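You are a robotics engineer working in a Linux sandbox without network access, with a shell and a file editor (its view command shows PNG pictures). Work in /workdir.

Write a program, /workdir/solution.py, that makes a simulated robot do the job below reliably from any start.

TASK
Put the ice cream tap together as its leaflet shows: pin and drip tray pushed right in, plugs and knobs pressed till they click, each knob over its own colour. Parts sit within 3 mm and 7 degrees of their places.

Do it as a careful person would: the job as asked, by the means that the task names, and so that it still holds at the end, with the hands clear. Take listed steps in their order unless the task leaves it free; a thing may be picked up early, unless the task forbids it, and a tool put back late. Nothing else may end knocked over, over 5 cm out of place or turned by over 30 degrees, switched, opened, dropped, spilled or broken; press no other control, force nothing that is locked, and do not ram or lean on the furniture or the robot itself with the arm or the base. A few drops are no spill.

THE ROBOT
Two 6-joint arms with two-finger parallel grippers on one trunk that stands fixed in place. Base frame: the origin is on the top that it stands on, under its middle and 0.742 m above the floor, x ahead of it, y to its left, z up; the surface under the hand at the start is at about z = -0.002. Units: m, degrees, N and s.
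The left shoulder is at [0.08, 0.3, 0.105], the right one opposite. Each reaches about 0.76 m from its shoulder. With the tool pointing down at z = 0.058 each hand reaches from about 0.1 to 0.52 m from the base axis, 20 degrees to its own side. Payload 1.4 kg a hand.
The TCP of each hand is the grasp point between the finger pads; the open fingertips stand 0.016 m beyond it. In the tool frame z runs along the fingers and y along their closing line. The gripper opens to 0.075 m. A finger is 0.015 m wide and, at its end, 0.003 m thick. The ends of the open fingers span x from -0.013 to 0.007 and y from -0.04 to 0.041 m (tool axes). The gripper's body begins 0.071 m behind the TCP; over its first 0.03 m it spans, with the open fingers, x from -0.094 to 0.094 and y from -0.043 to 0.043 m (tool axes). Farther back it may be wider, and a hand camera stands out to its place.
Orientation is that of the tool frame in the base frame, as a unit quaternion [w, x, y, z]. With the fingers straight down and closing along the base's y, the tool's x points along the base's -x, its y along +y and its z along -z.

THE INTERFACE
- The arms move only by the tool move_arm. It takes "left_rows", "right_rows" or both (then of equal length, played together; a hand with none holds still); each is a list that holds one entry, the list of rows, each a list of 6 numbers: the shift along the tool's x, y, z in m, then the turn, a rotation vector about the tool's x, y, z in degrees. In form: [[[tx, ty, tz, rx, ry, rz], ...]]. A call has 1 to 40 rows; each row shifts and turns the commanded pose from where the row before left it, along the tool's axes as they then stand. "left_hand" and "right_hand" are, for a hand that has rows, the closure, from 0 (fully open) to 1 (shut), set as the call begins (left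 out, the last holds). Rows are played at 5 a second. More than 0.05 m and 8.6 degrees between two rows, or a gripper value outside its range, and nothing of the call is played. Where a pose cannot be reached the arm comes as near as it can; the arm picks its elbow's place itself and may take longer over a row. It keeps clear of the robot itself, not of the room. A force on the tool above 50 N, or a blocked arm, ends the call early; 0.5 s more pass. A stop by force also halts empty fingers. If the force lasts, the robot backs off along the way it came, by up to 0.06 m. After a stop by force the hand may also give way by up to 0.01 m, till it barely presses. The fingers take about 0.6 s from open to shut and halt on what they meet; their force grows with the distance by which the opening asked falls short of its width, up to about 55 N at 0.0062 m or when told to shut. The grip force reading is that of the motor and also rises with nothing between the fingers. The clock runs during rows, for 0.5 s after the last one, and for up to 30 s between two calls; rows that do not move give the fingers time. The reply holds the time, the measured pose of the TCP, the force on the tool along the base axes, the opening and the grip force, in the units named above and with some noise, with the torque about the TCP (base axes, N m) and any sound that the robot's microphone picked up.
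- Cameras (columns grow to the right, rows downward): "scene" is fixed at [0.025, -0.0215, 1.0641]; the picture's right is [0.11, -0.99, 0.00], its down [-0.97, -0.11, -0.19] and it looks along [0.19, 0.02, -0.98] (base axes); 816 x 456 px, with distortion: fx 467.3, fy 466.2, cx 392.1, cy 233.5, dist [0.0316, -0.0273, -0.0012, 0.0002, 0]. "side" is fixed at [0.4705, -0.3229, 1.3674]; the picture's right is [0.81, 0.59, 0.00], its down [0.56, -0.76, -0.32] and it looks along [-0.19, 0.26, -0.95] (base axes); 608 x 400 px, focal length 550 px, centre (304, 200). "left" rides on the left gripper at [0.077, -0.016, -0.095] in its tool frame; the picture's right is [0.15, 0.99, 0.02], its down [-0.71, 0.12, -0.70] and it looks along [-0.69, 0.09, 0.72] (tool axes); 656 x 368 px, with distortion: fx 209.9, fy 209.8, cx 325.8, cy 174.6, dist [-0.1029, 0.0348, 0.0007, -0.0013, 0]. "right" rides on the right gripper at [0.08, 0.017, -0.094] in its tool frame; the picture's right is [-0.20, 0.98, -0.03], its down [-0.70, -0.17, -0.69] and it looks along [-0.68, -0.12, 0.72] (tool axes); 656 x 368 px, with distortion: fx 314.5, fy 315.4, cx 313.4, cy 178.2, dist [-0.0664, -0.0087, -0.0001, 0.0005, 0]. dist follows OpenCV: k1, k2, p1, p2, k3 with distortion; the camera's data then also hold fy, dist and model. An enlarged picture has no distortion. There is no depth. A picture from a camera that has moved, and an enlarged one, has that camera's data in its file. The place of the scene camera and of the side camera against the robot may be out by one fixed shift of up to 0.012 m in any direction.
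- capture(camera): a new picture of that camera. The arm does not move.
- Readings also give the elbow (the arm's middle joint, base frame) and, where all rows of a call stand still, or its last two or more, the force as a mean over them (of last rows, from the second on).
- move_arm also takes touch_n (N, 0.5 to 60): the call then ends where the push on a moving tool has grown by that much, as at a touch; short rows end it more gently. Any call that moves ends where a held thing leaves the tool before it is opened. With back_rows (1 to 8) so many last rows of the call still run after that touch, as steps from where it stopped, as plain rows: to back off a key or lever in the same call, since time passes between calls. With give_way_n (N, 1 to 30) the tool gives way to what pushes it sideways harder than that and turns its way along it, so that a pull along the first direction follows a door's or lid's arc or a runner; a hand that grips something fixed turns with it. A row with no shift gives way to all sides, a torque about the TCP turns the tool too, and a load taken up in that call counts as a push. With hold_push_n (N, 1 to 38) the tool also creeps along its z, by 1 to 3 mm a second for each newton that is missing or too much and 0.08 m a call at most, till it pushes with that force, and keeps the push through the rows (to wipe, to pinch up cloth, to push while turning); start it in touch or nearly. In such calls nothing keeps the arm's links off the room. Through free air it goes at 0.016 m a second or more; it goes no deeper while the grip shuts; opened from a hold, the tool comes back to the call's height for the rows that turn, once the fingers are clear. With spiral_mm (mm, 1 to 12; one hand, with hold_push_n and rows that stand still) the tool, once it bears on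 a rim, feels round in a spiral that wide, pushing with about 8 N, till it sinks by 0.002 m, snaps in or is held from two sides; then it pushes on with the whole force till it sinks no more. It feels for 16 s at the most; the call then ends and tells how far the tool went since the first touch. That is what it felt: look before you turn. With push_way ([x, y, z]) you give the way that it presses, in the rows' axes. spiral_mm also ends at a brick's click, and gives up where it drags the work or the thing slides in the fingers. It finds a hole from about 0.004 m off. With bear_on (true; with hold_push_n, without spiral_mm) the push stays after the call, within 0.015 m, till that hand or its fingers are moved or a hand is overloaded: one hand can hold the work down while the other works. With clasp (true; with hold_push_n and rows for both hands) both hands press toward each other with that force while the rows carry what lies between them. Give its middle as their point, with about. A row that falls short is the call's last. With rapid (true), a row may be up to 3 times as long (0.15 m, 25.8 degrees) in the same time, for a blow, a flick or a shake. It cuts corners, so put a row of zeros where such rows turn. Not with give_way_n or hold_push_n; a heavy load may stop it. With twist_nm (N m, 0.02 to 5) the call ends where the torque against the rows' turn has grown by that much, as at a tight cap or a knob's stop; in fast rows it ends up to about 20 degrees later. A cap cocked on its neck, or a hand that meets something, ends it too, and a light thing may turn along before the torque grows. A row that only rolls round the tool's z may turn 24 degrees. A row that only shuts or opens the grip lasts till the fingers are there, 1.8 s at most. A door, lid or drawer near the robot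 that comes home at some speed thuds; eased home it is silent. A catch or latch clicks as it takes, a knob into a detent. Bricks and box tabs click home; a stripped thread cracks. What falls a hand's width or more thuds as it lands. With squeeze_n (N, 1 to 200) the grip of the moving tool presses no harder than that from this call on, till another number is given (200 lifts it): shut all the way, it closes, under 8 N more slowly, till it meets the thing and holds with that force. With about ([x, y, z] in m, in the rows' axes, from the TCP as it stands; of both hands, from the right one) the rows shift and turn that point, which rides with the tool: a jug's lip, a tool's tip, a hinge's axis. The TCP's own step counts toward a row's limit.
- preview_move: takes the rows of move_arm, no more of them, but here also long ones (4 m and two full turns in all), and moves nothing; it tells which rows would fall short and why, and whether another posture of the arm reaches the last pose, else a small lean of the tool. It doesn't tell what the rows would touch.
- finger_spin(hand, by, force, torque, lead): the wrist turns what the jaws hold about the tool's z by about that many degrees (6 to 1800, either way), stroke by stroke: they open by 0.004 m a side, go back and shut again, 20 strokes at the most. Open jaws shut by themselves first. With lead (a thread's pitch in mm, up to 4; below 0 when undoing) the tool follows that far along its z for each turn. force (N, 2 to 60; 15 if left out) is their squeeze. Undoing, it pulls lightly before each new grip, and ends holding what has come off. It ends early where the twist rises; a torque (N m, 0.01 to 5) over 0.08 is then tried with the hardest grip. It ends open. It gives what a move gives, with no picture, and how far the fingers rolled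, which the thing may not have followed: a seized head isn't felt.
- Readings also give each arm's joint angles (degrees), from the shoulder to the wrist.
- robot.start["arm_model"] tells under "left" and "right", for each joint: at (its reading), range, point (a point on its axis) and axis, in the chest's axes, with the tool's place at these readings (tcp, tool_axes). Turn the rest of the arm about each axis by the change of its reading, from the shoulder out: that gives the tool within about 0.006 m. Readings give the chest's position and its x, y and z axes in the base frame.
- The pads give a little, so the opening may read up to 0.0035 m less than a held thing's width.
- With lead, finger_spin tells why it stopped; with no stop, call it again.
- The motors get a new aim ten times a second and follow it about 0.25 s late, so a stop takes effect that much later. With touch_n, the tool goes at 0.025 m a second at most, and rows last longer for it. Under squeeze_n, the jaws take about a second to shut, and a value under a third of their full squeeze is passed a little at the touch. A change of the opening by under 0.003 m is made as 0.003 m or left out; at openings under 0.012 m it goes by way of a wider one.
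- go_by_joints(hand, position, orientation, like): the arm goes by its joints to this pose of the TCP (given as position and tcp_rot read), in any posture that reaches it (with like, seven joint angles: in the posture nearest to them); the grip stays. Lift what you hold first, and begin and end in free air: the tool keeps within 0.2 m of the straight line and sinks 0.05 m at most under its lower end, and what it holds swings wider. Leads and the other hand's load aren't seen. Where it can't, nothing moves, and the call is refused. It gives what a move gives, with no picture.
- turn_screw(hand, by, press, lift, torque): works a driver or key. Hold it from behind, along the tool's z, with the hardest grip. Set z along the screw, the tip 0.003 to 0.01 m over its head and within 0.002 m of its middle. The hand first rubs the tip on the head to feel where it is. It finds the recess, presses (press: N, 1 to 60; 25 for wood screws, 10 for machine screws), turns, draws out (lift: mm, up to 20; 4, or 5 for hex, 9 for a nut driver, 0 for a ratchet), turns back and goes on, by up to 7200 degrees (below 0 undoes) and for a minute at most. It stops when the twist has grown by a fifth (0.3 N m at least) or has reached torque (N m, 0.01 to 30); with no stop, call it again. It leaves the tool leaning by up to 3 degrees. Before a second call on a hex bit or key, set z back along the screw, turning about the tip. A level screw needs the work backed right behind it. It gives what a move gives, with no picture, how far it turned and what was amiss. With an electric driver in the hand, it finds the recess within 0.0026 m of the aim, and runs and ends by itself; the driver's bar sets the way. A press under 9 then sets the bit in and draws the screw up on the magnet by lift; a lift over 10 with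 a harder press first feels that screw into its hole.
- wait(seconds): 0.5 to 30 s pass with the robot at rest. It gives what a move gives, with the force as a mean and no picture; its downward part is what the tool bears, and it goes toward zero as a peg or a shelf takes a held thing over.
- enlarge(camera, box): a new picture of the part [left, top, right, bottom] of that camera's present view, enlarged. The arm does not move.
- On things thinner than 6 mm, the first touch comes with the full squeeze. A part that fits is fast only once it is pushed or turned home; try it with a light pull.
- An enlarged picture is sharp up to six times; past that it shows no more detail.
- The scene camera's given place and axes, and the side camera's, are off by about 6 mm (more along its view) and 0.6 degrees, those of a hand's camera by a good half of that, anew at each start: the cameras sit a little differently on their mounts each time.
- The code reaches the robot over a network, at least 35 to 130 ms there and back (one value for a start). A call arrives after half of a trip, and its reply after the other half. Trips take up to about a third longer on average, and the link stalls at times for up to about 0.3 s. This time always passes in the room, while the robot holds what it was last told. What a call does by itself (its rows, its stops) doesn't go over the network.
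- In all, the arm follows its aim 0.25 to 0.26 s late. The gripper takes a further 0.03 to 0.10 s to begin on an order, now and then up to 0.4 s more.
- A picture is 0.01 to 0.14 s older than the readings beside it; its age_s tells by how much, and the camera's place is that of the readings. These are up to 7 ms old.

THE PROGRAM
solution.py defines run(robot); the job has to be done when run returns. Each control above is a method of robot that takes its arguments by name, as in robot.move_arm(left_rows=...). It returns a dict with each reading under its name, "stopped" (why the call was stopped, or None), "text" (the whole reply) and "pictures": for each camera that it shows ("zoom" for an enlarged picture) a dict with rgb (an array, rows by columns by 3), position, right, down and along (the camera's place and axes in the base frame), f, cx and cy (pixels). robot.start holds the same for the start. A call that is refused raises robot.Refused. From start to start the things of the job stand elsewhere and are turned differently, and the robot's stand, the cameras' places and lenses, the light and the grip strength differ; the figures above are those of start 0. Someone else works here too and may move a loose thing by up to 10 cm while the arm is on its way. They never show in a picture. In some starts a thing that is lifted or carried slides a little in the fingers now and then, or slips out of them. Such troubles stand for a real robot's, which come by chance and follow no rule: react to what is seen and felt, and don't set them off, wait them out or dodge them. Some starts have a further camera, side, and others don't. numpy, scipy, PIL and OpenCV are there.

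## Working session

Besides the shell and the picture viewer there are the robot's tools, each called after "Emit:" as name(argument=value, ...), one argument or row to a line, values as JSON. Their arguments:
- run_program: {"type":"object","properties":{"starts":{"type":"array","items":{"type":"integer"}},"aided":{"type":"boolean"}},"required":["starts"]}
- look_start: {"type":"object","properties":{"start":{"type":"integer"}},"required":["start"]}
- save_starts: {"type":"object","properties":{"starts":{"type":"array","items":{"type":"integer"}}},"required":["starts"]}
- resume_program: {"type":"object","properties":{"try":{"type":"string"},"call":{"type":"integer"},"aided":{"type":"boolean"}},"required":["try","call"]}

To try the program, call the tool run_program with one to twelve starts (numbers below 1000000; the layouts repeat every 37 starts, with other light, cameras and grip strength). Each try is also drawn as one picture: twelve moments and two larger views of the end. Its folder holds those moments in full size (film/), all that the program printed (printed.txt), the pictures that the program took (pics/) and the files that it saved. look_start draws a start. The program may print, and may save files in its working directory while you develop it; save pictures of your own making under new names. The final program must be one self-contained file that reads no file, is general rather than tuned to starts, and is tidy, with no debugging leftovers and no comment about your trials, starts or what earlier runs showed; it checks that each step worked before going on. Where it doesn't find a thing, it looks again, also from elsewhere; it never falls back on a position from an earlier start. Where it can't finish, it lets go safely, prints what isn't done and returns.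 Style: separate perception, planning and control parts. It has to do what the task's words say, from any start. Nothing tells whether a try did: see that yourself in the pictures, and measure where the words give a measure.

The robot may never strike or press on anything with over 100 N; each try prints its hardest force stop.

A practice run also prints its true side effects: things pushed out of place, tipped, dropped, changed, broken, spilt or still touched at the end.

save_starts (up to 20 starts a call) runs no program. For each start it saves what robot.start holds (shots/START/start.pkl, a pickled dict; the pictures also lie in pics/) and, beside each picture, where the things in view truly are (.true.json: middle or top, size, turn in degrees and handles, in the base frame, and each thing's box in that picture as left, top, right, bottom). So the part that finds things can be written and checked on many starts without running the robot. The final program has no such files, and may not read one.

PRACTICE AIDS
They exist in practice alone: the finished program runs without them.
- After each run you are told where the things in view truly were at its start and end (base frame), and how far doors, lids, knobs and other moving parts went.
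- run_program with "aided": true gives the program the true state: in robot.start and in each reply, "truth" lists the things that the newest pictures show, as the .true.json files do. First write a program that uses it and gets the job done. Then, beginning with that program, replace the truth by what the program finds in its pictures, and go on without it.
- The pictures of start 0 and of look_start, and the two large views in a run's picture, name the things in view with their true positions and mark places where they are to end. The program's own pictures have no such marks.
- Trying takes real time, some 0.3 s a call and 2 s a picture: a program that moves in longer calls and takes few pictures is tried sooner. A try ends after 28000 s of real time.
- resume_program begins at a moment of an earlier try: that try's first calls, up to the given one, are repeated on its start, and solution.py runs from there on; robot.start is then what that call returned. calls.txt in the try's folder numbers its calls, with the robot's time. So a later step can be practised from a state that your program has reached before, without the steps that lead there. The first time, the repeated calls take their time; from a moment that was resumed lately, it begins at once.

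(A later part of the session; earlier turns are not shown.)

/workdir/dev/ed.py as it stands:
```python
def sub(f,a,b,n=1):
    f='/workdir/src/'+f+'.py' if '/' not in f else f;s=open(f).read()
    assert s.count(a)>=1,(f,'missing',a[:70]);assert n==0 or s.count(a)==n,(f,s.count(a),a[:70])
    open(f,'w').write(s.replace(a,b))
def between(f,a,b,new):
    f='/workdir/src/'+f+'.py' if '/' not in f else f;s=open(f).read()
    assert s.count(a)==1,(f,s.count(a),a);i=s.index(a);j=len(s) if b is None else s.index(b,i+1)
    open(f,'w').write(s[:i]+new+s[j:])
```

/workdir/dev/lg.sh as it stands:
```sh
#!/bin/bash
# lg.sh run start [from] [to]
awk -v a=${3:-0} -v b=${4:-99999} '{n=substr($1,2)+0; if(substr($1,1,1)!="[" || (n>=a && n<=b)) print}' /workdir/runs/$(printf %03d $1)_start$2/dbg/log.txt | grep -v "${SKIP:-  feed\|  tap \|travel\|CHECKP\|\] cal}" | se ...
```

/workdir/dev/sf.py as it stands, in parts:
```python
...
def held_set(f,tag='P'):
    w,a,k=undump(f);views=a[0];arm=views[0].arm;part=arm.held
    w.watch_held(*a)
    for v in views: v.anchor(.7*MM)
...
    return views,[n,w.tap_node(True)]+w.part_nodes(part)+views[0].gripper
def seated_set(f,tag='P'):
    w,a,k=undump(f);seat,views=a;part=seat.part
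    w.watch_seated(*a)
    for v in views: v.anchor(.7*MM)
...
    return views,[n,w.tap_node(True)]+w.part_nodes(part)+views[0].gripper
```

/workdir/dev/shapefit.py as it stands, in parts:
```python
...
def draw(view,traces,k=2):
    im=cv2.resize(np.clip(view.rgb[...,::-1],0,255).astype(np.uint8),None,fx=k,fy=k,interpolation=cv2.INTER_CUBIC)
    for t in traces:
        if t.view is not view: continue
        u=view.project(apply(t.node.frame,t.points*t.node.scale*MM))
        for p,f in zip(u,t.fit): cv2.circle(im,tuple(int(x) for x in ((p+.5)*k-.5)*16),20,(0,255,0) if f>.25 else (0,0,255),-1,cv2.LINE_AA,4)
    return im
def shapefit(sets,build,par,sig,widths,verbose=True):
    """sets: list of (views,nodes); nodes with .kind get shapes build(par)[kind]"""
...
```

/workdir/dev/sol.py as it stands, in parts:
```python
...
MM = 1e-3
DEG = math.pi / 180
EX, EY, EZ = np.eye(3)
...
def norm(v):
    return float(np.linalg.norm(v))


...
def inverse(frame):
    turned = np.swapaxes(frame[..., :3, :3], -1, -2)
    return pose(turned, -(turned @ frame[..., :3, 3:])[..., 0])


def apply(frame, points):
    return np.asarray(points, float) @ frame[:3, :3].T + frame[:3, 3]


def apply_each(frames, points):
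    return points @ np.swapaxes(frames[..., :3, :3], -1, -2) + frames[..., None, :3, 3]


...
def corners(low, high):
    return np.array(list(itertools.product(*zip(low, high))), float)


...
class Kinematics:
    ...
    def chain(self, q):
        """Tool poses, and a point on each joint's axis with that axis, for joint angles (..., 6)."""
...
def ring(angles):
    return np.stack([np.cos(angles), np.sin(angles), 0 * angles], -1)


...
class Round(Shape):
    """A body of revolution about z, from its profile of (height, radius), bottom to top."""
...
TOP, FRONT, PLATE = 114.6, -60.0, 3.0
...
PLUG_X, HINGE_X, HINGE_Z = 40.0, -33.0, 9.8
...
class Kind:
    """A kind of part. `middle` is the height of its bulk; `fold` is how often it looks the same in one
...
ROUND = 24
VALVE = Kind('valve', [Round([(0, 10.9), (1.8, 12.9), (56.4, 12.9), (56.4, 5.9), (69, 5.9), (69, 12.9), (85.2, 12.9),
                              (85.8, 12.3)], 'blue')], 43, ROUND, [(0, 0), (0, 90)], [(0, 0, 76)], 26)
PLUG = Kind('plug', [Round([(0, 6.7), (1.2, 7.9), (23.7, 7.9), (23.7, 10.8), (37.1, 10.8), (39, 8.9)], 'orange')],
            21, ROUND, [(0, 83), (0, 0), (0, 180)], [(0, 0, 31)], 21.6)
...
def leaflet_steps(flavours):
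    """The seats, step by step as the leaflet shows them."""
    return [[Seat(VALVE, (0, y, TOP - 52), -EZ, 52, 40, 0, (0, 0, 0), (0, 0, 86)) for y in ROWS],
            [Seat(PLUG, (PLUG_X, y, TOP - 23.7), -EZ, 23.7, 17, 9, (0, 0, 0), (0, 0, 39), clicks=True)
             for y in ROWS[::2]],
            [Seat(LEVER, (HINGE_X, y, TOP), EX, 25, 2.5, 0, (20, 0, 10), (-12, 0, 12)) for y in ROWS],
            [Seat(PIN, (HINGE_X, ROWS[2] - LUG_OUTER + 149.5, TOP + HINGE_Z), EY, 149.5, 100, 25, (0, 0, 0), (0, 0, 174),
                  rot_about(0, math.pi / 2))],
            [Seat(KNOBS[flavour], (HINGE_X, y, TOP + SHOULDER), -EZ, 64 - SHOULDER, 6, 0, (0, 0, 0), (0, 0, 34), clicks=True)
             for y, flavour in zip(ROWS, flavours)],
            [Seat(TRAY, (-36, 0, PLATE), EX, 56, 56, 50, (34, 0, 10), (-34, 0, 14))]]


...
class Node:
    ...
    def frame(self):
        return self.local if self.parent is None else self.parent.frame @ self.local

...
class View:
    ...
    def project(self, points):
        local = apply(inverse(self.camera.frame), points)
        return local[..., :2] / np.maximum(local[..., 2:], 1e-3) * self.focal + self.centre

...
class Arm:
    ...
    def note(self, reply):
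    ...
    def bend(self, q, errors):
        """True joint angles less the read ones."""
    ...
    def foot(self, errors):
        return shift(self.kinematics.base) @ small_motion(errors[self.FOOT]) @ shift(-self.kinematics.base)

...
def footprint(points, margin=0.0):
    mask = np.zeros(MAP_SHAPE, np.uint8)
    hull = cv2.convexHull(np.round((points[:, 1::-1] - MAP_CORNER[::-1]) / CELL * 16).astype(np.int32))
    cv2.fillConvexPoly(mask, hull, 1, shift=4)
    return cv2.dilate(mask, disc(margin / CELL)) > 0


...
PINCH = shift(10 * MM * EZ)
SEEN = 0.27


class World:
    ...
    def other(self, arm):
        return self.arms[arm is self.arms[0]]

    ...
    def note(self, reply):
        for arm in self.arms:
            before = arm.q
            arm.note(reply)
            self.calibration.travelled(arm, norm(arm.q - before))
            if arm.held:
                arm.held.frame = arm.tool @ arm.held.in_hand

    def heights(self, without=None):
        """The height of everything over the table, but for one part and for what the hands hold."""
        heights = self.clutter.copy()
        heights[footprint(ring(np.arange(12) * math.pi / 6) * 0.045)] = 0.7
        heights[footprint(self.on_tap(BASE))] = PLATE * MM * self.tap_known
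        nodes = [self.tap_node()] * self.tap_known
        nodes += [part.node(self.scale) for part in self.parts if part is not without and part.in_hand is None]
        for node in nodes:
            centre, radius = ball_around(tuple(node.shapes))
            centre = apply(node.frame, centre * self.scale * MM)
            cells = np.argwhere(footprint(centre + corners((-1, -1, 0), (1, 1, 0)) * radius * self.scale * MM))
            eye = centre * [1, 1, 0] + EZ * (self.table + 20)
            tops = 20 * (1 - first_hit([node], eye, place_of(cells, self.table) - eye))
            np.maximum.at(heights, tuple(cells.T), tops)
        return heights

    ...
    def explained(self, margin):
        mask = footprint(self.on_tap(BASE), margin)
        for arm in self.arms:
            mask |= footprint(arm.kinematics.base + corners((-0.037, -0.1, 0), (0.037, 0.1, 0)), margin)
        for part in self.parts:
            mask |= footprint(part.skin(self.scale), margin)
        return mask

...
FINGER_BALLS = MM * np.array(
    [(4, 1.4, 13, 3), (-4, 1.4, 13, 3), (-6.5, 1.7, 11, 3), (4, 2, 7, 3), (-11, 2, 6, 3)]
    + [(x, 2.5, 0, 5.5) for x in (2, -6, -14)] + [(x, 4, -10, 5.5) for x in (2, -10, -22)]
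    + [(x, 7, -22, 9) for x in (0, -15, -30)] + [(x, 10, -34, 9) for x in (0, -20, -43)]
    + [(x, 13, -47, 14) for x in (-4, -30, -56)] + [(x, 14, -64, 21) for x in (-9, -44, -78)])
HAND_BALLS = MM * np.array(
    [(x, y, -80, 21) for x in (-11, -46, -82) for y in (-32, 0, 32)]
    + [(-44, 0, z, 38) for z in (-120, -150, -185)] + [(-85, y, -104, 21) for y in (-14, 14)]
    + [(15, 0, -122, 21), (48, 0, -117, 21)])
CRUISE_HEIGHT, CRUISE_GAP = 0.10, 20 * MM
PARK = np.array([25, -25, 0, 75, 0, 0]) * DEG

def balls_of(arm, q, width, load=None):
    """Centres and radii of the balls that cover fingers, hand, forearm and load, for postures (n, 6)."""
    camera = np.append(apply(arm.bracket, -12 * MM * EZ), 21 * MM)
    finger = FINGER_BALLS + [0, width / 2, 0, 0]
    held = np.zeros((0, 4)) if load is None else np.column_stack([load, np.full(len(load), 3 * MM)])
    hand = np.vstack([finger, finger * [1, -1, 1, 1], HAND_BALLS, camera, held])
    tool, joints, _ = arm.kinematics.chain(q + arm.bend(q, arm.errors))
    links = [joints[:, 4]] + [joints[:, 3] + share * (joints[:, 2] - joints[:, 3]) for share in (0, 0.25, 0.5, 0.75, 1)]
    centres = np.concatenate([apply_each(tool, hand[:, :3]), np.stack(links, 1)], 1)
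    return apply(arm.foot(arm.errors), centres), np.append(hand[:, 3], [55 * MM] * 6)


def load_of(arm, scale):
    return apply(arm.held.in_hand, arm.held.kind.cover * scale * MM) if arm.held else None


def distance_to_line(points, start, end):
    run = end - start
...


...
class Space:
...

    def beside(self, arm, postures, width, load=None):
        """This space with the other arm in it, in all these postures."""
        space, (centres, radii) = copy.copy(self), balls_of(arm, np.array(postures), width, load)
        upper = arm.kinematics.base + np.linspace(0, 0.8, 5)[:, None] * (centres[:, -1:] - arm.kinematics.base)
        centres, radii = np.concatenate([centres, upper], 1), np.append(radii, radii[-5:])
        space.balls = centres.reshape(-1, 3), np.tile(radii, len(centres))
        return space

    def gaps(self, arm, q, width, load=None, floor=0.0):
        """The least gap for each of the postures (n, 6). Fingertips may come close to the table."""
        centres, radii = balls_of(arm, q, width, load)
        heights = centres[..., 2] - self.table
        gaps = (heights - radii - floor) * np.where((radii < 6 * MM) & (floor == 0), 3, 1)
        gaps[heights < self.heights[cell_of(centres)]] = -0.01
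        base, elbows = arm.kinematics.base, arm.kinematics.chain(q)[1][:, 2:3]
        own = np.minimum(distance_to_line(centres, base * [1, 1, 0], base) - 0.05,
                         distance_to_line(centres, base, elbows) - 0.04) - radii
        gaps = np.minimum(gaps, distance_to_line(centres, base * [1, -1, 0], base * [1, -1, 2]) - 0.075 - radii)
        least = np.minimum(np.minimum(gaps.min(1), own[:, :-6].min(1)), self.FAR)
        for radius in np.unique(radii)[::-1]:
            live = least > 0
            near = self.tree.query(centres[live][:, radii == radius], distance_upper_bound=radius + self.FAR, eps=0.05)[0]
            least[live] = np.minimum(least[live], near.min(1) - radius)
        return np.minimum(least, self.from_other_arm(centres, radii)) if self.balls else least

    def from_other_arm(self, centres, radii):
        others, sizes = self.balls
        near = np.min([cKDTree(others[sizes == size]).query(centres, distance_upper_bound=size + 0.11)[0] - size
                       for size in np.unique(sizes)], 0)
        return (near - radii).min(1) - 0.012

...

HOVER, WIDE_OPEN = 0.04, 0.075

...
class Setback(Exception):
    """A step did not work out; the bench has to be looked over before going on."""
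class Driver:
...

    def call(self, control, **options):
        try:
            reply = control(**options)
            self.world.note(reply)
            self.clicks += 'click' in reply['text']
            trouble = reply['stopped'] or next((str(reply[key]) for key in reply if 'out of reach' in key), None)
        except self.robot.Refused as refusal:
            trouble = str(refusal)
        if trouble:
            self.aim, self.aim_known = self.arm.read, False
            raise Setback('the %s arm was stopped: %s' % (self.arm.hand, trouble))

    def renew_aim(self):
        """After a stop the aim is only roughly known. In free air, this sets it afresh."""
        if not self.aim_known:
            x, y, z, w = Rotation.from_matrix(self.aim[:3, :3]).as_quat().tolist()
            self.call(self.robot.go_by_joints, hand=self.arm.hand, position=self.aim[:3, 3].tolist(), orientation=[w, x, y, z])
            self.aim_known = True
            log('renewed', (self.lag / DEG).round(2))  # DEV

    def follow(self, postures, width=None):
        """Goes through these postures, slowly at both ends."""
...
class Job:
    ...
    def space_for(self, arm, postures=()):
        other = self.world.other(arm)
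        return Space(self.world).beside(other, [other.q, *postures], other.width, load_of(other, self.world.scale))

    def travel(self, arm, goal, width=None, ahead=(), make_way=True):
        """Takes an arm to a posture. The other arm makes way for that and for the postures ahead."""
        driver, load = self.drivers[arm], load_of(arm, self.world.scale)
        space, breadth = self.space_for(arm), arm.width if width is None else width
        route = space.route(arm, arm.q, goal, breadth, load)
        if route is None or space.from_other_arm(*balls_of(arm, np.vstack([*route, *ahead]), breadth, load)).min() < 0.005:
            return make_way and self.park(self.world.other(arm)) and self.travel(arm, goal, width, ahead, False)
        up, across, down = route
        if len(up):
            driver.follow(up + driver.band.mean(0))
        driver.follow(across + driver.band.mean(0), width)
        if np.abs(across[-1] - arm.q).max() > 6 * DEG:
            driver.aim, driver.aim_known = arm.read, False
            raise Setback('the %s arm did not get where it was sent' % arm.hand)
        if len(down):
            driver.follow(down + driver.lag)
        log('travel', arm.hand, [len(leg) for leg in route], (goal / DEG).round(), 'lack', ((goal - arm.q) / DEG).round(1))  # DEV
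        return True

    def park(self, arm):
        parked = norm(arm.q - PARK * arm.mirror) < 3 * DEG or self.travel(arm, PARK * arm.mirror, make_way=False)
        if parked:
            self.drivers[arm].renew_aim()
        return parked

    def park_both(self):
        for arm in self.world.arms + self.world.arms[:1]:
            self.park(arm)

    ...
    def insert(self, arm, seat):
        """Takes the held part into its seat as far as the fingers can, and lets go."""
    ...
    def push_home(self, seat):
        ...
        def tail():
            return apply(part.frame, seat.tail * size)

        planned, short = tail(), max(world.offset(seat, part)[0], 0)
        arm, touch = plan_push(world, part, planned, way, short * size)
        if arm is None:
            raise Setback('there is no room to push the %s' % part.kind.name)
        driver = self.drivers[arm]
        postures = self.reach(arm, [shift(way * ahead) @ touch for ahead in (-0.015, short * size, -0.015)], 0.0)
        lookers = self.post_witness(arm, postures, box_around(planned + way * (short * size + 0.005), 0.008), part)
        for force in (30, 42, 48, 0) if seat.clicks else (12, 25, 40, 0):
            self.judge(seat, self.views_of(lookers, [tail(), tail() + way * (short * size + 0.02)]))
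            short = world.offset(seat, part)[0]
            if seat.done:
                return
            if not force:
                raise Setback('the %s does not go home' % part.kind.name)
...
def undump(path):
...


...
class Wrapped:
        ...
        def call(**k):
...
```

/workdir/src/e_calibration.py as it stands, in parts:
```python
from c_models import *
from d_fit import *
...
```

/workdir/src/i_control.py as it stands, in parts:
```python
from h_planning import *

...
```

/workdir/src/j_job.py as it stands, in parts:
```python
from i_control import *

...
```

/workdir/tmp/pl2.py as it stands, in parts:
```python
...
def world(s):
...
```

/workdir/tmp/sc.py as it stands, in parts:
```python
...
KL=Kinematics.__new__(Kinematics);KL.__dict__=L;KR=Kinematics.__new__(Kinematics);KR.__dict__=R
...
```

```bash
cd /workdir && cat > tmp/sc2.py <<'E'
import sys; sys.path.insert(0,'tmp')
from sc import *
def allb(a,q,w):
    c,r=balls_of(a,q[None],w);c=c[0]
    up=a.kinematics.base+np.linspace(0,.8,5)[:,None]*(c[-1]-a.kinematics.base)
    return np.vstack([c,up]),np.r_[r,r[-5:]]
rs=[]
def cv(K,r): return (np.array(r)[K.USED]-K.ZERO)*K.signs*DEG
for ql,qr,wl,wr in [(o[1],o[3],.075,.075) for i,o in oth]+[(cv(KL,[15.6, 22.0, 0.0, 91.4, 19.0, 32.4, 33.2]),cv(KR,[34.8, 27.7, 0.0, 67.2, 58.5, 101.0, 24.4]),w,v) for w,v in ((.0357,0),(.075,.075))]:
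    c,r=allb(A,ql,wl);c2,r2=allb(B,qr,wr)
    d=np.linalg.norm(c[:,None]-c2,axis=2)-r[:,None]-r2
    a,b=np.unravel_index(d.argmin(),d.shape);rs.append((round(d.min()*1000),int(a),int(b)))
print(rs[-2:]);print(sorted(rs)[::-1][:40]);print(np.percentile([r[0] for r in rs],[5,25,50,75,95]))
E
python3 tmp/sc2.py; W=200 SKIP=zzz dev/lg.sh 13 7 325 347 | grep -v "  tap"
```

```text
[(26, 25, 51), (-16, 25, 21)]
[(33, 23, 63), (27, 22, 67), (26, 25, 51), (25, 0, 67), (24, 62, 67), (20, 53, 63), (20, 5, 14), (19, 23, 63), (17, 45, 67), (17, 44, 58), (12, 53, 63), (12, 45, 68), (12, 43, 72), (12, 22, 64), (12, 19, 66), (11, 22, 64), (10, 41, 67), (9, 24, 67), (6, 58, 72), (6, 44, 22), (6, 7, 67), (5, 59, 72), (5, 23, 69), (4, 45, 67), (4, 42, 69), (4, 1, 22), (3, 34, 69), (1, 52, 63), (1, 13, 63), (0, 37, 70), (0, 34, 63), (-1, 53, 73), (-1, 45, 66), (-1, 36, 67), (-1, 23, 70), (-2, 24, 64), (-3, 45, 71), (-3, 0, 64), (-4, 52, 70), (-4, 42, 67)]
[-35.   -23.   -14.5   -0.25  19.95]
[325 538s] press 12 [2.8 0.5 16.4] [-4.2 -1.5 -6.9] [0.3 1.3 -0.3]
[326 540s] press 18 [-0.4 0. 19.6] [-5.8 -2.9 -9.3] [0.6 2.1 -0.5]
[327 541s] !! move_arm {'heard': 'snap'}
[327 541s] press 24 [2.1 -0.1 25.7] [-6.5 -3.3 -13.1] [0.6 2.2 -0.6]
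[328 542s] press 30 [2.7 0.6 30.4] [-6.9 -2.6 -18.7] [0.8 2.9 -0.8]
[333 547s] tap right 0.69 70 [-0.7 -0.3 0.6 -0.1 -0. 0.1]
[333 547s] tap left 0.74 141 [-0. -0.7 0.5 -0.1 -0.1 0.2]
[333 547s] seated 0.71 65 [1.899 0.341 0.139]
[338 552s] feed 3.0 reached 2.9 push -1.6 behind 8.1 off [0.4 0.6 -0.2 0. -0. 0. ]
[339 553s] feed 6.0 reached 4.1 push 1.1 behind 3.9 off [-0.9 0.3 0.5 -0.1 -0.3 0.2]
[340 554s] feed 9.0 reached 4.3 push 2.5 behind 7.7 off [-0.6 0.5 0.3 -0.3 -0.7 0. ]
[341 555s] feed 12.0 reached 4.7 push 4.2 behind 13.9 off [-0.7 0.2 0.4 -0.3 -0.7 0.3]
[342 556s] press 6 [-5.2 -3.5 0.1] [-0.1 1.1 -5.7] [-0.2 -0.2 -0. ]
[343 558s] press 12 [-3.1 -2.5 7.3] [-1. 0.6 -7.4] [-0.1 0.2 -0.1]
[344 559s] press 18 [-3. -0.7 15. ] [-2.5 0.5 -8.9] [0. 0.6 -0.3]
[345 561s] press 24 [-2.7 -1.1 20.7] [-3.5 -0.4 -12.4] [0.1 1. -0.4]
[346 562s] !! move_arm {'right hand out of reach, approached as far as the arm can': 'row 3 (row 3: the arm would meet the other arm; short by 0.003 m and 1.0 degrees)'}
[346 562s] SETBACK the right arm was stopped: row 3 (row 3: the arm would meet the other arm; short by 0.003 m and 1.0 degrees)
 File "solution.py", line 2555, in run
 _run(robot)
 ~~~~^^^^^^^
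 File "solution.py", line 2432, in run
 Job(robot).work()
 ~~~~~~~~~~~~~~~^^
 File "solution.py", line 2428, in work
 self.clear_hands()
 ~~~~~~~~~~~~~~~~^^
 File "solution.py", line 2402, in clear_hands
 self.park_both()
 ~~~~~~~~~~~~~~^^
 File "solution.py", line 2070, in park_both
 self.park(arm)
 ~~~~~~~~~^^^^^
 File "solution.py", line 2063, in park
 parked = norm(arm.q - PARK * arm.mirror) < 3 * DEG or self.travel(arm, PARK * arm.mirror, make_way=False)
 ~~~~~~~~~~~^^^^^^^^^^^^^^^^^^^^^^^^^^^^^^^^^^^^^^^^
 File "solution.py", line 2052, in travel
 driver.follow(up + driver.band.mean(0))
 ~~~~~~~~~~~~~^^^^^^^^^^^^^^^^^^^^^^^^^^
 File "solution.py", line 1939, in follow
 self.send(poses[np.searchsorted(rows, marks, 'right')], width)
 ~~~~~~~~~^^^^^^^^^^^^^^^^^^^^^^^^^^^^^^^^^^^^^^^^^^^^^^^^^^^^^
 File "solution.py", line 1906, in send
 self.call(self.robot.move_arm, **options)
 ~~~~~~~~~^^^^^^^^^^^^^^^^^^^^^^^^^^^^^^^^
 File "solution.py", line 1918, in call
 raise Setback('the %s arm was stopped: %s' % (self.arm.hand, trouble))
<run_path>.Setback: the right arm was stopped: row 1 (row 1: joint 4 at its end (1 is at the shoulder); short by 0.01 m and 0.0 degrees)
```

```bash
cd /workdir && cat tmp/v.py dev/sf.py; sed -n 1,64p dev/shapefit.py | head -70; cat build.py
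```

```text
import sys;sys.path.insert(0,'/workdir/dev')
from sf import *
sol.log=lambda *a:None
fs=[]
for s in (0,5,7):
    fs+=[f for f in sorted(glob.glob(f'/workdir/runs/010_start{s}/dbg/*watch_held.pkl'))[:9]]
sets=[]
for f in fs:
    w,a,k=undump(f)
    if len(a[0])==2: sets.append(held_set(f))
print(len(sets))
def build(p):
    return {'P':[Round([(0,p['r']-p['c0r']),(p['c0'],p['r']),(p['z1'],p['r']),(p['z1'],p['rn']),(p['z2'],p['rn']),(p['z2'],p['rh']),(p['z3']-p['c3'],p['rh']),(p['z3'],p['rh']-p['c3r'])],'blue')]}
par=dict(r=13,c0=1.5,c0r=1.5,z1=57,rn=6,z2=68.6,rh=13,z3=86,c3=1.8,c3r=1.8)
par,tr=shapefit(sets,build,par,{k:1.5 for k in par},[1.2*MM,1*MM,.7*MM,.5*MM,.3*MM,.3*MM,.25*MM])
ims=[cv2.resize(draw(v,tr,1),(600,340)) for vs,_ in sets[:6] for v in vs]
cv2.imwrite('/workdir/tmp/m.png',np.vstack([np.hstack(ims[i:i+3]) for i in range(0,12,3)]))
import sys;sys.path.insert(0,'/workdir/dev')
from sol import *
import sol,glob
src=open('/workdir/dev/shapefit.py').read()
exec(src[src.index('def draw'):src.index('def white_of')])
def held_set(f,tag='P'):
    w,a,k=undump(f);views=a[0];arm=views[0].arm;part=arm.held
    w.watch_held(*a)
    for v in views: v.anchor(.7*MM)
    n=Node(part.frame,[3*MM]*3+[5*DEG]*3,part.kind.shapes,w.scale);n.kind=tag;n.shaded=True
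    return views,[n,w.tap_node(True)]+w.part_nodes(part)+views[0].gripper
def seated_set(f,tag='P'):
    w,a,k=undump(f);seat,views=a;part=seat.part
    w.watch_seated(*a)
    for v in views: v.anchor(.7*MM)
    n=Node(part.frame,[3*MM]*3+[5*DEG]*3,part.kind.shapes,w.scale);n.kind=tag;n.shaded=True
    return views,[n,w.tap_node(True)]+w.part_nodes(part)+views[0].gripper
import sys;sys.path.insert(0,'/workdir/dev')
from basic import *
from d_fit import *
from mont import mont
def campose(p):
    R=np.array([p['right'],p['down'],p['along']]).T;u,_,v=np.linalg.svd(R);return pose(u@v,p['position'])
def draw(view,traces,k=2):
    im=cv2.resize(np.clip(view.rgb[...,::-1],0,255).astype(np.uint8),None,fx=k,fy=k,interpolation=cv2.INTER_CUBIC)
    for t in traces:
        if t.view is not view: continue
        u=view.project(apply(t.node.frame,t.points*t.node.scale*MM))
        for p,f in zip(u,t.fit): cv2.circle(im,tuple(int(x) for x in ((p+.5)*k-.5)*16),20,(0,255,0) if f>.25 else (0,0,255),-1,cv2.LINE_AA,4)
    return im
def shapefit(sets,build,par,sig,widths,verbose=True):
    """sets: list of (views,nodes); nodes with .kind get shapes build(par)[kind]"""
    par=dict(par);p0=dict(par);names=[k for k in sig if sig[k]>0]
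    free=[]
    for views,nodes in sets:
        for node in list(nodes)+[v.camera for v in views]: free+=[n for n in node.lineage() if len(n.state) and n not in free]
    ends=np.cumsum([len(names)]+[len(n.state) for n in free]);span={n:slice(a,b) for n,a,b in zip(free,ends,ends[1:])}
    for width in widths:
        S=build(par);Sd=[build({**par,k:par[k]+1e-4}) for k in names]
        N=np.eye(ends[-1]);b=-np.concatenate([[(par[k]-p0[k])/sig[k] for k in names]]+[n.state for n in free]);alltr=[]
        for views,nodes in sets:
            for n in nodes:
                if hasattr(n,'kind'): n.shapes=S[n.kind]
            for v in views:
                for n in nodes:
                    if not n.traced: continue
                    t=Trace(v,n,nodes,3*width)
                    if not len(t.points): continue
                    alltr.append(t);w,g,m,wt=t.measure(width);rows=np.zeros((len(m),ends[-1]))
                    for sign,chain in ((1,n.lineage()),(-1,v.camera.lineage())):
                        for c in chain:
                            if c in span: rows[:,span[c]]+=sign*c.pull(w,g,c is n and sign>0)
                    if hasattr(n,'kind'):
                        base=[s.edges(t.own_eye,t.step)[0] for s in n.shapes];key=[pickle.dumps(s) for s in n.shapes]
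                        for j,k in enumerate(names):
                            d=[]
                            for s,b0,k0 in zip(Sd[j][n.kind],base,key):
                                e=b0 if pickle.dumps(s)==k0 else s.edges(t.own_eye,t.step)[0]
                                d.append(np.clip((e-b0)/1e-4,-5,5) if e.shape==b0.shape else 0*b0)
                            rows[:,j]=(np.concatenate(d)[t.index]@n.frame[:3,:3].T*g).sum(1)*n.scale*MM*sig[k]
                    N+=(rows.T*wt)@rows;b+=(rows.T*wt)@m
        x=np.linalg.solve(N,b)
        for j,k in enumerate(names): par[k]+=x[j]*sig[k]
        for n in free: n.state=n.state+x[span[n]]
    C=np.linalg.inv(N)
    for n in free: n.covariance=n.spread@C[span[n],span[n]]@n.spread.T
    if verbose: print(', '.join(f"{k}={par[k]:.2f}" for k in par));print('sd',', '.join(f"{k}={np.sqrt(C[j,j])*sig[k]:.2f}" for j,k in enumerate(names)),'| fit',np.mean(np.concatenate([t.fit for t in alltr])))
    return par,alltr
def white_of(p):
    x=p['rgb'].reshape(-1,3).astype(float);x=x[(x.min(1)>70)&(x.max(1)<245)];w=np.median(x/x.mean(1,keepdims=True),0);return w
def dark_blobs(rgb):
    g=rgb.mean(2);out=[]
    m=(g<0.35*np.percentile(g,80)).astype(np.uint8)
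    for c in cv2.findContours(m,cv2.RETR_EXTERNAL,cv2.CHAIN_APPROX_NONE)[0]:
        a=cv2.contourArea(c)
        if a<40 or len(c)<10: continue
        e=cv2.fitEllipse(c)
        if abs(a/(np.pi*e[1][0]*e[1][1]/4)-1)<.03 and a/cv2.contourArea(cv2.convexHull(c))>.95: out.append((*e[0],max(e[1])))
    return np.array(out).reshape(-1,3)
def undist(p):
    K=np.array([[p['f'],0,p['cx']-.5],[0,p['fy'],p['cy']-.5],[0,0,1]]);K2=K.copy();K2[1,1]=p['f'];q=dict(p);q['rgb']=cv2.undistort(p['rgb'],K,np.array(p['dist'],float),None,K2);return q
"""python3 build.py [final] [key=value ...]"""
import sys,glob,re,ast
final='final' in sys.argv
opts={a.split('=')[0]:(int(a.split('=')[1]) if a.split('=')[1].isdigit() else a.split('=')[1]) for a in sys.argv[1:] if '=' in a}
parts=[]
for f in sorted(glob.glob('/workdir/src/*.py')):
    L=[l for l in open(f).read().split('\n') if not re.match(r'from [a-z]_\w+ import \*',l) and not (final and l.endswith('# DEV'))]
    parts.append('\n'.join(L).strip('\n'))
s='\n\n\n'.join(parts)+'\n'
if not final:
    s="import os\nos.environ['OMP_NUM_THREADS']=os.environ['OPENBLAS_NUM_THREADS']='1'\n"+s+open('/workdir/dev/harness.py').read().replace('__OPTS__',repr(opts))
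    open('/workdir/dev/sol.py','w').write(s)
ast.parse(s)
if 'lib' not in sys.argv: open('/workdir/solution.py','w').write(s)
print(len(s.split('\n')),'lines')
```

```bash
cd /workdir && cat > tmp/v.py <<'E'
import sys;sys.path.insert(0,'/workdir/dev')
from sf import *
sol.log=lambda *a:None
sets=[];seated=[]
for s in (2,5,7):
    n=0
    for f in sorted(glob.glob(f'/workdir/runs/013_start{s}/dbg/*watch_*.pkl'))[::-1][:22]:
        w,a,k=undump(f)
        if 'seated' in f and a[0].kind is PLUG and len(a[1])==2 and n<3: sets.append(seated_set(f));seated.append(sets[-1]);n+=1
        elif 'held' in f and len(a[0])==2 and a[0][0].arm.held.kind is PLUG and len(sets)<14: sets.append(held_set(f))
print(len(sets),len(seated))
def build(p):
    return {'P':[Round([(0,p['r']-p['c0r']),(p['c0'],p['r']),(p['z1'],p['r']),(p['z1'],p['rh']),(p['z3']-.3,p['rh']),(p['z3'],p['rh']-.3)],'orange')]}
par=dict(r=7.9,c0=1.2,c0r=1.2,z1=23,rh=10.8,z3=38)
par,tr=shapefit(sets,build,par,{k:1.5 for k in par},[1.2*MM,1*MM,.7*MM,.5*MM,.3*MM,.3*MM,.25*MM])
for v,n in seated: print((inverse(n[1].frame)@n[0].frame)[:3,3]/n[0].scale/MM-[0,0,TOP])
def crop(v,n):
    im=draw(v,tr,1);c=v.project(n.frame[:3,3]+n.frame[:3,2]*.02).astype(int);h=int(v.focal*.04/norm(v.camera.frame[:3,3]-n.frame[:3,3]))
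    return cv2.resize(cv2.getRectSubPix(im,(2*h,2*h),tuple(map(float,c))),(300,300))
ims=[crop(v,n[0]) for vs,n in sets[:12:2] for v in vs]
cv2.imwrite('/workdir/tmp/m.png',np.vstack([np.hstack(ims[i:i+4]) for i in range(0,len(ims)//4*4,4)]))
E
python3 tmp/v.py
```

```text
12 6
r=7.87, c0=1.03, c0r=0.54, z1=23.69, rh=10.72, z3=38.28
sd r=0.09, c0=0.87, c0r=0.54, z1=0.37, rh=0.05, z3=0.35 | fit 0.6408477142890814
[ 40.122 -54.425 -22.224]
[ 40.069 -54.42  -22.207]
[ 40.131 -54.438 -22.179]
[ 40.123  54.613 -22.015]
[ 40.211  54.47  -20.899]
[ 39.151  53.901 -20.337]
```

View /workdir/tmp/m.png

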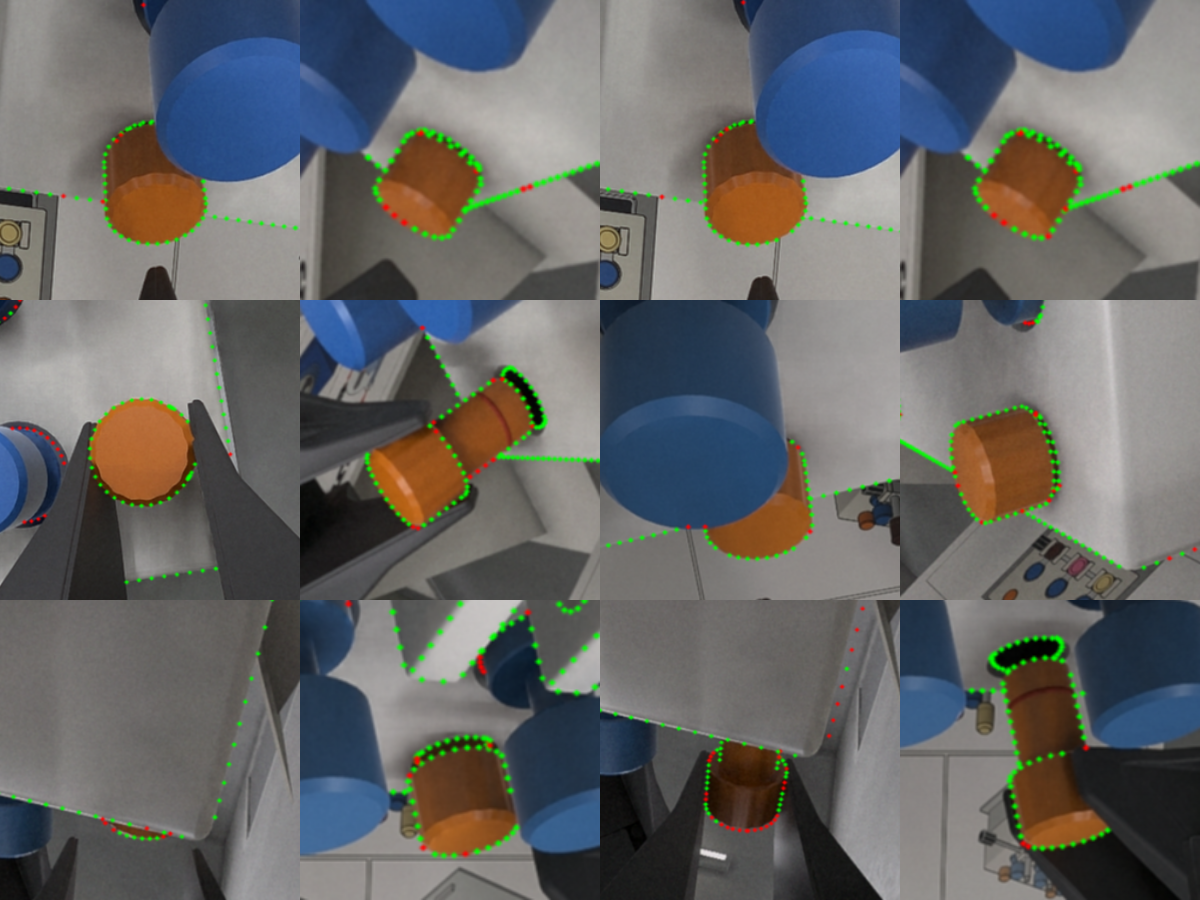

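```bash
cd /workdir && cat > tmp/e.py <<'E'
import sys;sys.path.insert(0,'dev')
from ed import *
between('c_models',"VALVE = Kind(","KNOBS =",'''VALVE = Kind('valve', [Round([(0, 10.9), (1.8, 12.9), (56.4, 12.9), (56.4, 5.9), (69, 5.9), (69, 12.9), (84.9, 12.9),
                              (86.2, 11.6)], 'blue')], 43, ROUND, [(0, 0), (0, 90)], [(0, 0, 76)], 26)
PLUG = Kind('plug', [Round([(0, 7), (1, 7.9), (22.3, 7.9), (22.3, 10.8), (37.5, 10.8), (38.5, 9.8)], 'orange')],
            21, ROUND, [(0, 83), (0, 0), (0, 180)], [(0, 0, 30.5)], 21.6)
''')
sub('c_models',"(PLUG_X, y, TOP - 23.7), -EZ, 23.7, 17, 9, (0, 0, 0), (0, 0, 39)","(PLUG_X, y, TOP - 22.3), -EZ, 22.3, 15.5, 7.5, (0, 0, 0), (0, 0, 38.5)")
between('h_planning',"def balls_of(","def load_of",'''def balls_of(arm, q, width, load=None, as_read=False):
    """Centres and radii of the balls that cover fingers, hand, forearm and load, for postures (n, 6)."""
    errors = arm.errors * (not as_read)
    camera = np.append(apply(arm.bracket, -12 * MM * EZ), 21 * MM)
    finger = FINGER_BALLS + [0, width / 2, 0, 0]
    held = np.zeros((0, 4)) if load is None else np.column_stack([load, np.full(len(load), 3 * MM)])
    hand = np.vstack([finger, finger * [1, -1, 1, 1], HAND_BALLS, camera, held])
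    tool, joints, _ = arm.kinematics.chain(q + arm.bend(q, errors))
    links = [joints[:, 4]] + [joints[:, 3] + share * (joints[:, 2] - joints[:, 3]) for share in (0, 0.25, 0.5, 0.75, 1)]
    centres = np.concatenate([apply_each(tool, hand[:, :3]), np.stack(links, 1)], 1)
    return apply(arm.foot(errors), centres), np.append(hand[:, 3], [55 * MM] * 6)


def self_gaps(arm, q, centres, radii):
    """The least gap from these balls to the arm's own upper arm, both arms' feet and the camera pole."""
    base, joints = arm.kinematics.base, arm.kinematics.chain(q)[1]
    upper = distance_to_line(centres[:, :-6], joints[:, 1:2], joints[:, 2:3]) - 0.044 - radii[:-6]
    beyond_feet = np.abs(np.stack([centres[..., 0], np.abs(centres[..., 1]), centres[..., 2]], -1) - np.abs(base) * [1, 1, 0])
    fixed = np.min([np.linalg.norm(np.maximum(beyond_feet - FOOT, 0), axis=-1) - 0.003,
                    distance_to_line(centres, base * [1, -1, 0], base * [1, -1, 2]) - 0.075,
                    distance_to_line(centres, *POLE) - 0.038], 0)
    return np.minimum(upper.min(1), (fixed - radii).min(1))


''')
sub('h_planning',"CRUISE_HEIGHT, CRUISE_GAP","POLE = np.array([(0.024, 0, 0), (-0.27, 0, 0.7)])\nCRUISE_HEIGHT, CRUISE_GAP")
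sub('g_world',"SEEN = 0.27","SEEN = 0.27\nFOOT = np.array([0.037, 0.1, 0.056])")
sub('g_world',"corners((-0.037, -0.1, 0), (0.037, 0.1, 0))","corners(-FOOT, FOOT)")
sub('g_world',"heights[footprint(ring(np.arange(12) * math.pi / 6) * 0.045)] = 0.7","heights[footprint(ring(np.arange(12) * math.pi / 6) * 0.06)] = 0.03")
between('h_planning',"        base, elbows = arm.kinematics.base, arm","        for radius in np.unique(radii)[::-1]",'''        read = balls_of(arm, q, WIDE_OPEN, as_read=True)
        least = np.min([gaps.min(1), self_gaps(arm, q, centres, radii) + 5 * MM, self_gaps(arm, q, *read)], 0).clip(max=self.FAR)
''')
sub('h_planning',"return np.minimum(least, self.from_other_arm(centres, radii)) if self.balls else least","return np.minimum(least, self.from_other_arm(arm, q, load)) if self.balls else least")
sub('h_planning','''    def from_other_arm(self, centres, radii):
        others, sizes = self.balls
''','''    def from_other_arm(self, arm, q, load):
        (centres, radii), (others, sizes) = balls_of(arm, q, WIDE_OPEN, load), self.balls
''')
sub('h_planning',"    def beside(self, arm, postures, width, load=None):","    def beside(self, arm, postures, load):")
sub('h_planning',"balls_of(arm, np.array(postures), width, load)","balls_of(arm, np.array(postures), WIDE_OPEN, load)")
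sub('h_planning',"HOVER, WIDE_OPEN = 0.04, 0.075","HOVER = 0.04")
sub('h_planning',"CRUISE_HEIGHT, CRUISE_GAP = 0.10, 20 * MM","CRUISE_HEIGHT, CRUISE_GAP, WIDE_OPEN = 0.10, 20 * MM, 0.075")
sub('j_job',"[other.q, *postures], other.width, load_of","[other.q, *postures], load_of")
sub('j_job',"space.from_other_arm(*balls_of(arm, np.vstack([*route, *ahead]), breadth, load))","space.from_other_arm(arm, np.vstack([*route, *ahead]), load)")
between('i_control',"    def call(self, control","    def renew_aim",'''    def call(self, control, **options):
        try:
            reply = control(**options)
            self.world.note(reply)
            self.clicks += any(sound in str(reply.get('heard')) for sound in ('click', 'snap'))
            self.aim_known &= not any('out of reach' in key for key in reply)
            trouble = reply['stopped']
        except self.robot.Refused as refusal:
            trouble = str(refusal)
        if trouble:
            self.aim, self.aim_known = self.arm.read, False
            raise Setback('the %s arm was stopped: %s' % (self.arm.hand, trouble))

''')
sub('i_control','After a stop the aim is only roughly known.','After a stop, or rows that fell short, the aim is only roughly known.')
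sub('j_job','''            driver.follow(up + driver.band.mean(0))
''','''            driver.follow(up + driver.band.mean(0))
        driver.renew_aim()
''')
between('j_job',"    def park(self, arm):","    def park_both",'''    def park(self, arm):
        return norm(arm.q - PARK * arm.mirror) < 3 * DEG or self.travel(arm, PARK * arm.mirror, make_way=False)

''')
sub('j_job',"for ahead in (-0.015, short * size, -0.015)], 0.0)","for ahead in (-0.015, short * size + 0.035, -0.015)], 0.0)")
E
python3 tmp/e.py && python3 build.py spy=1
```

```text
2571 lines
```

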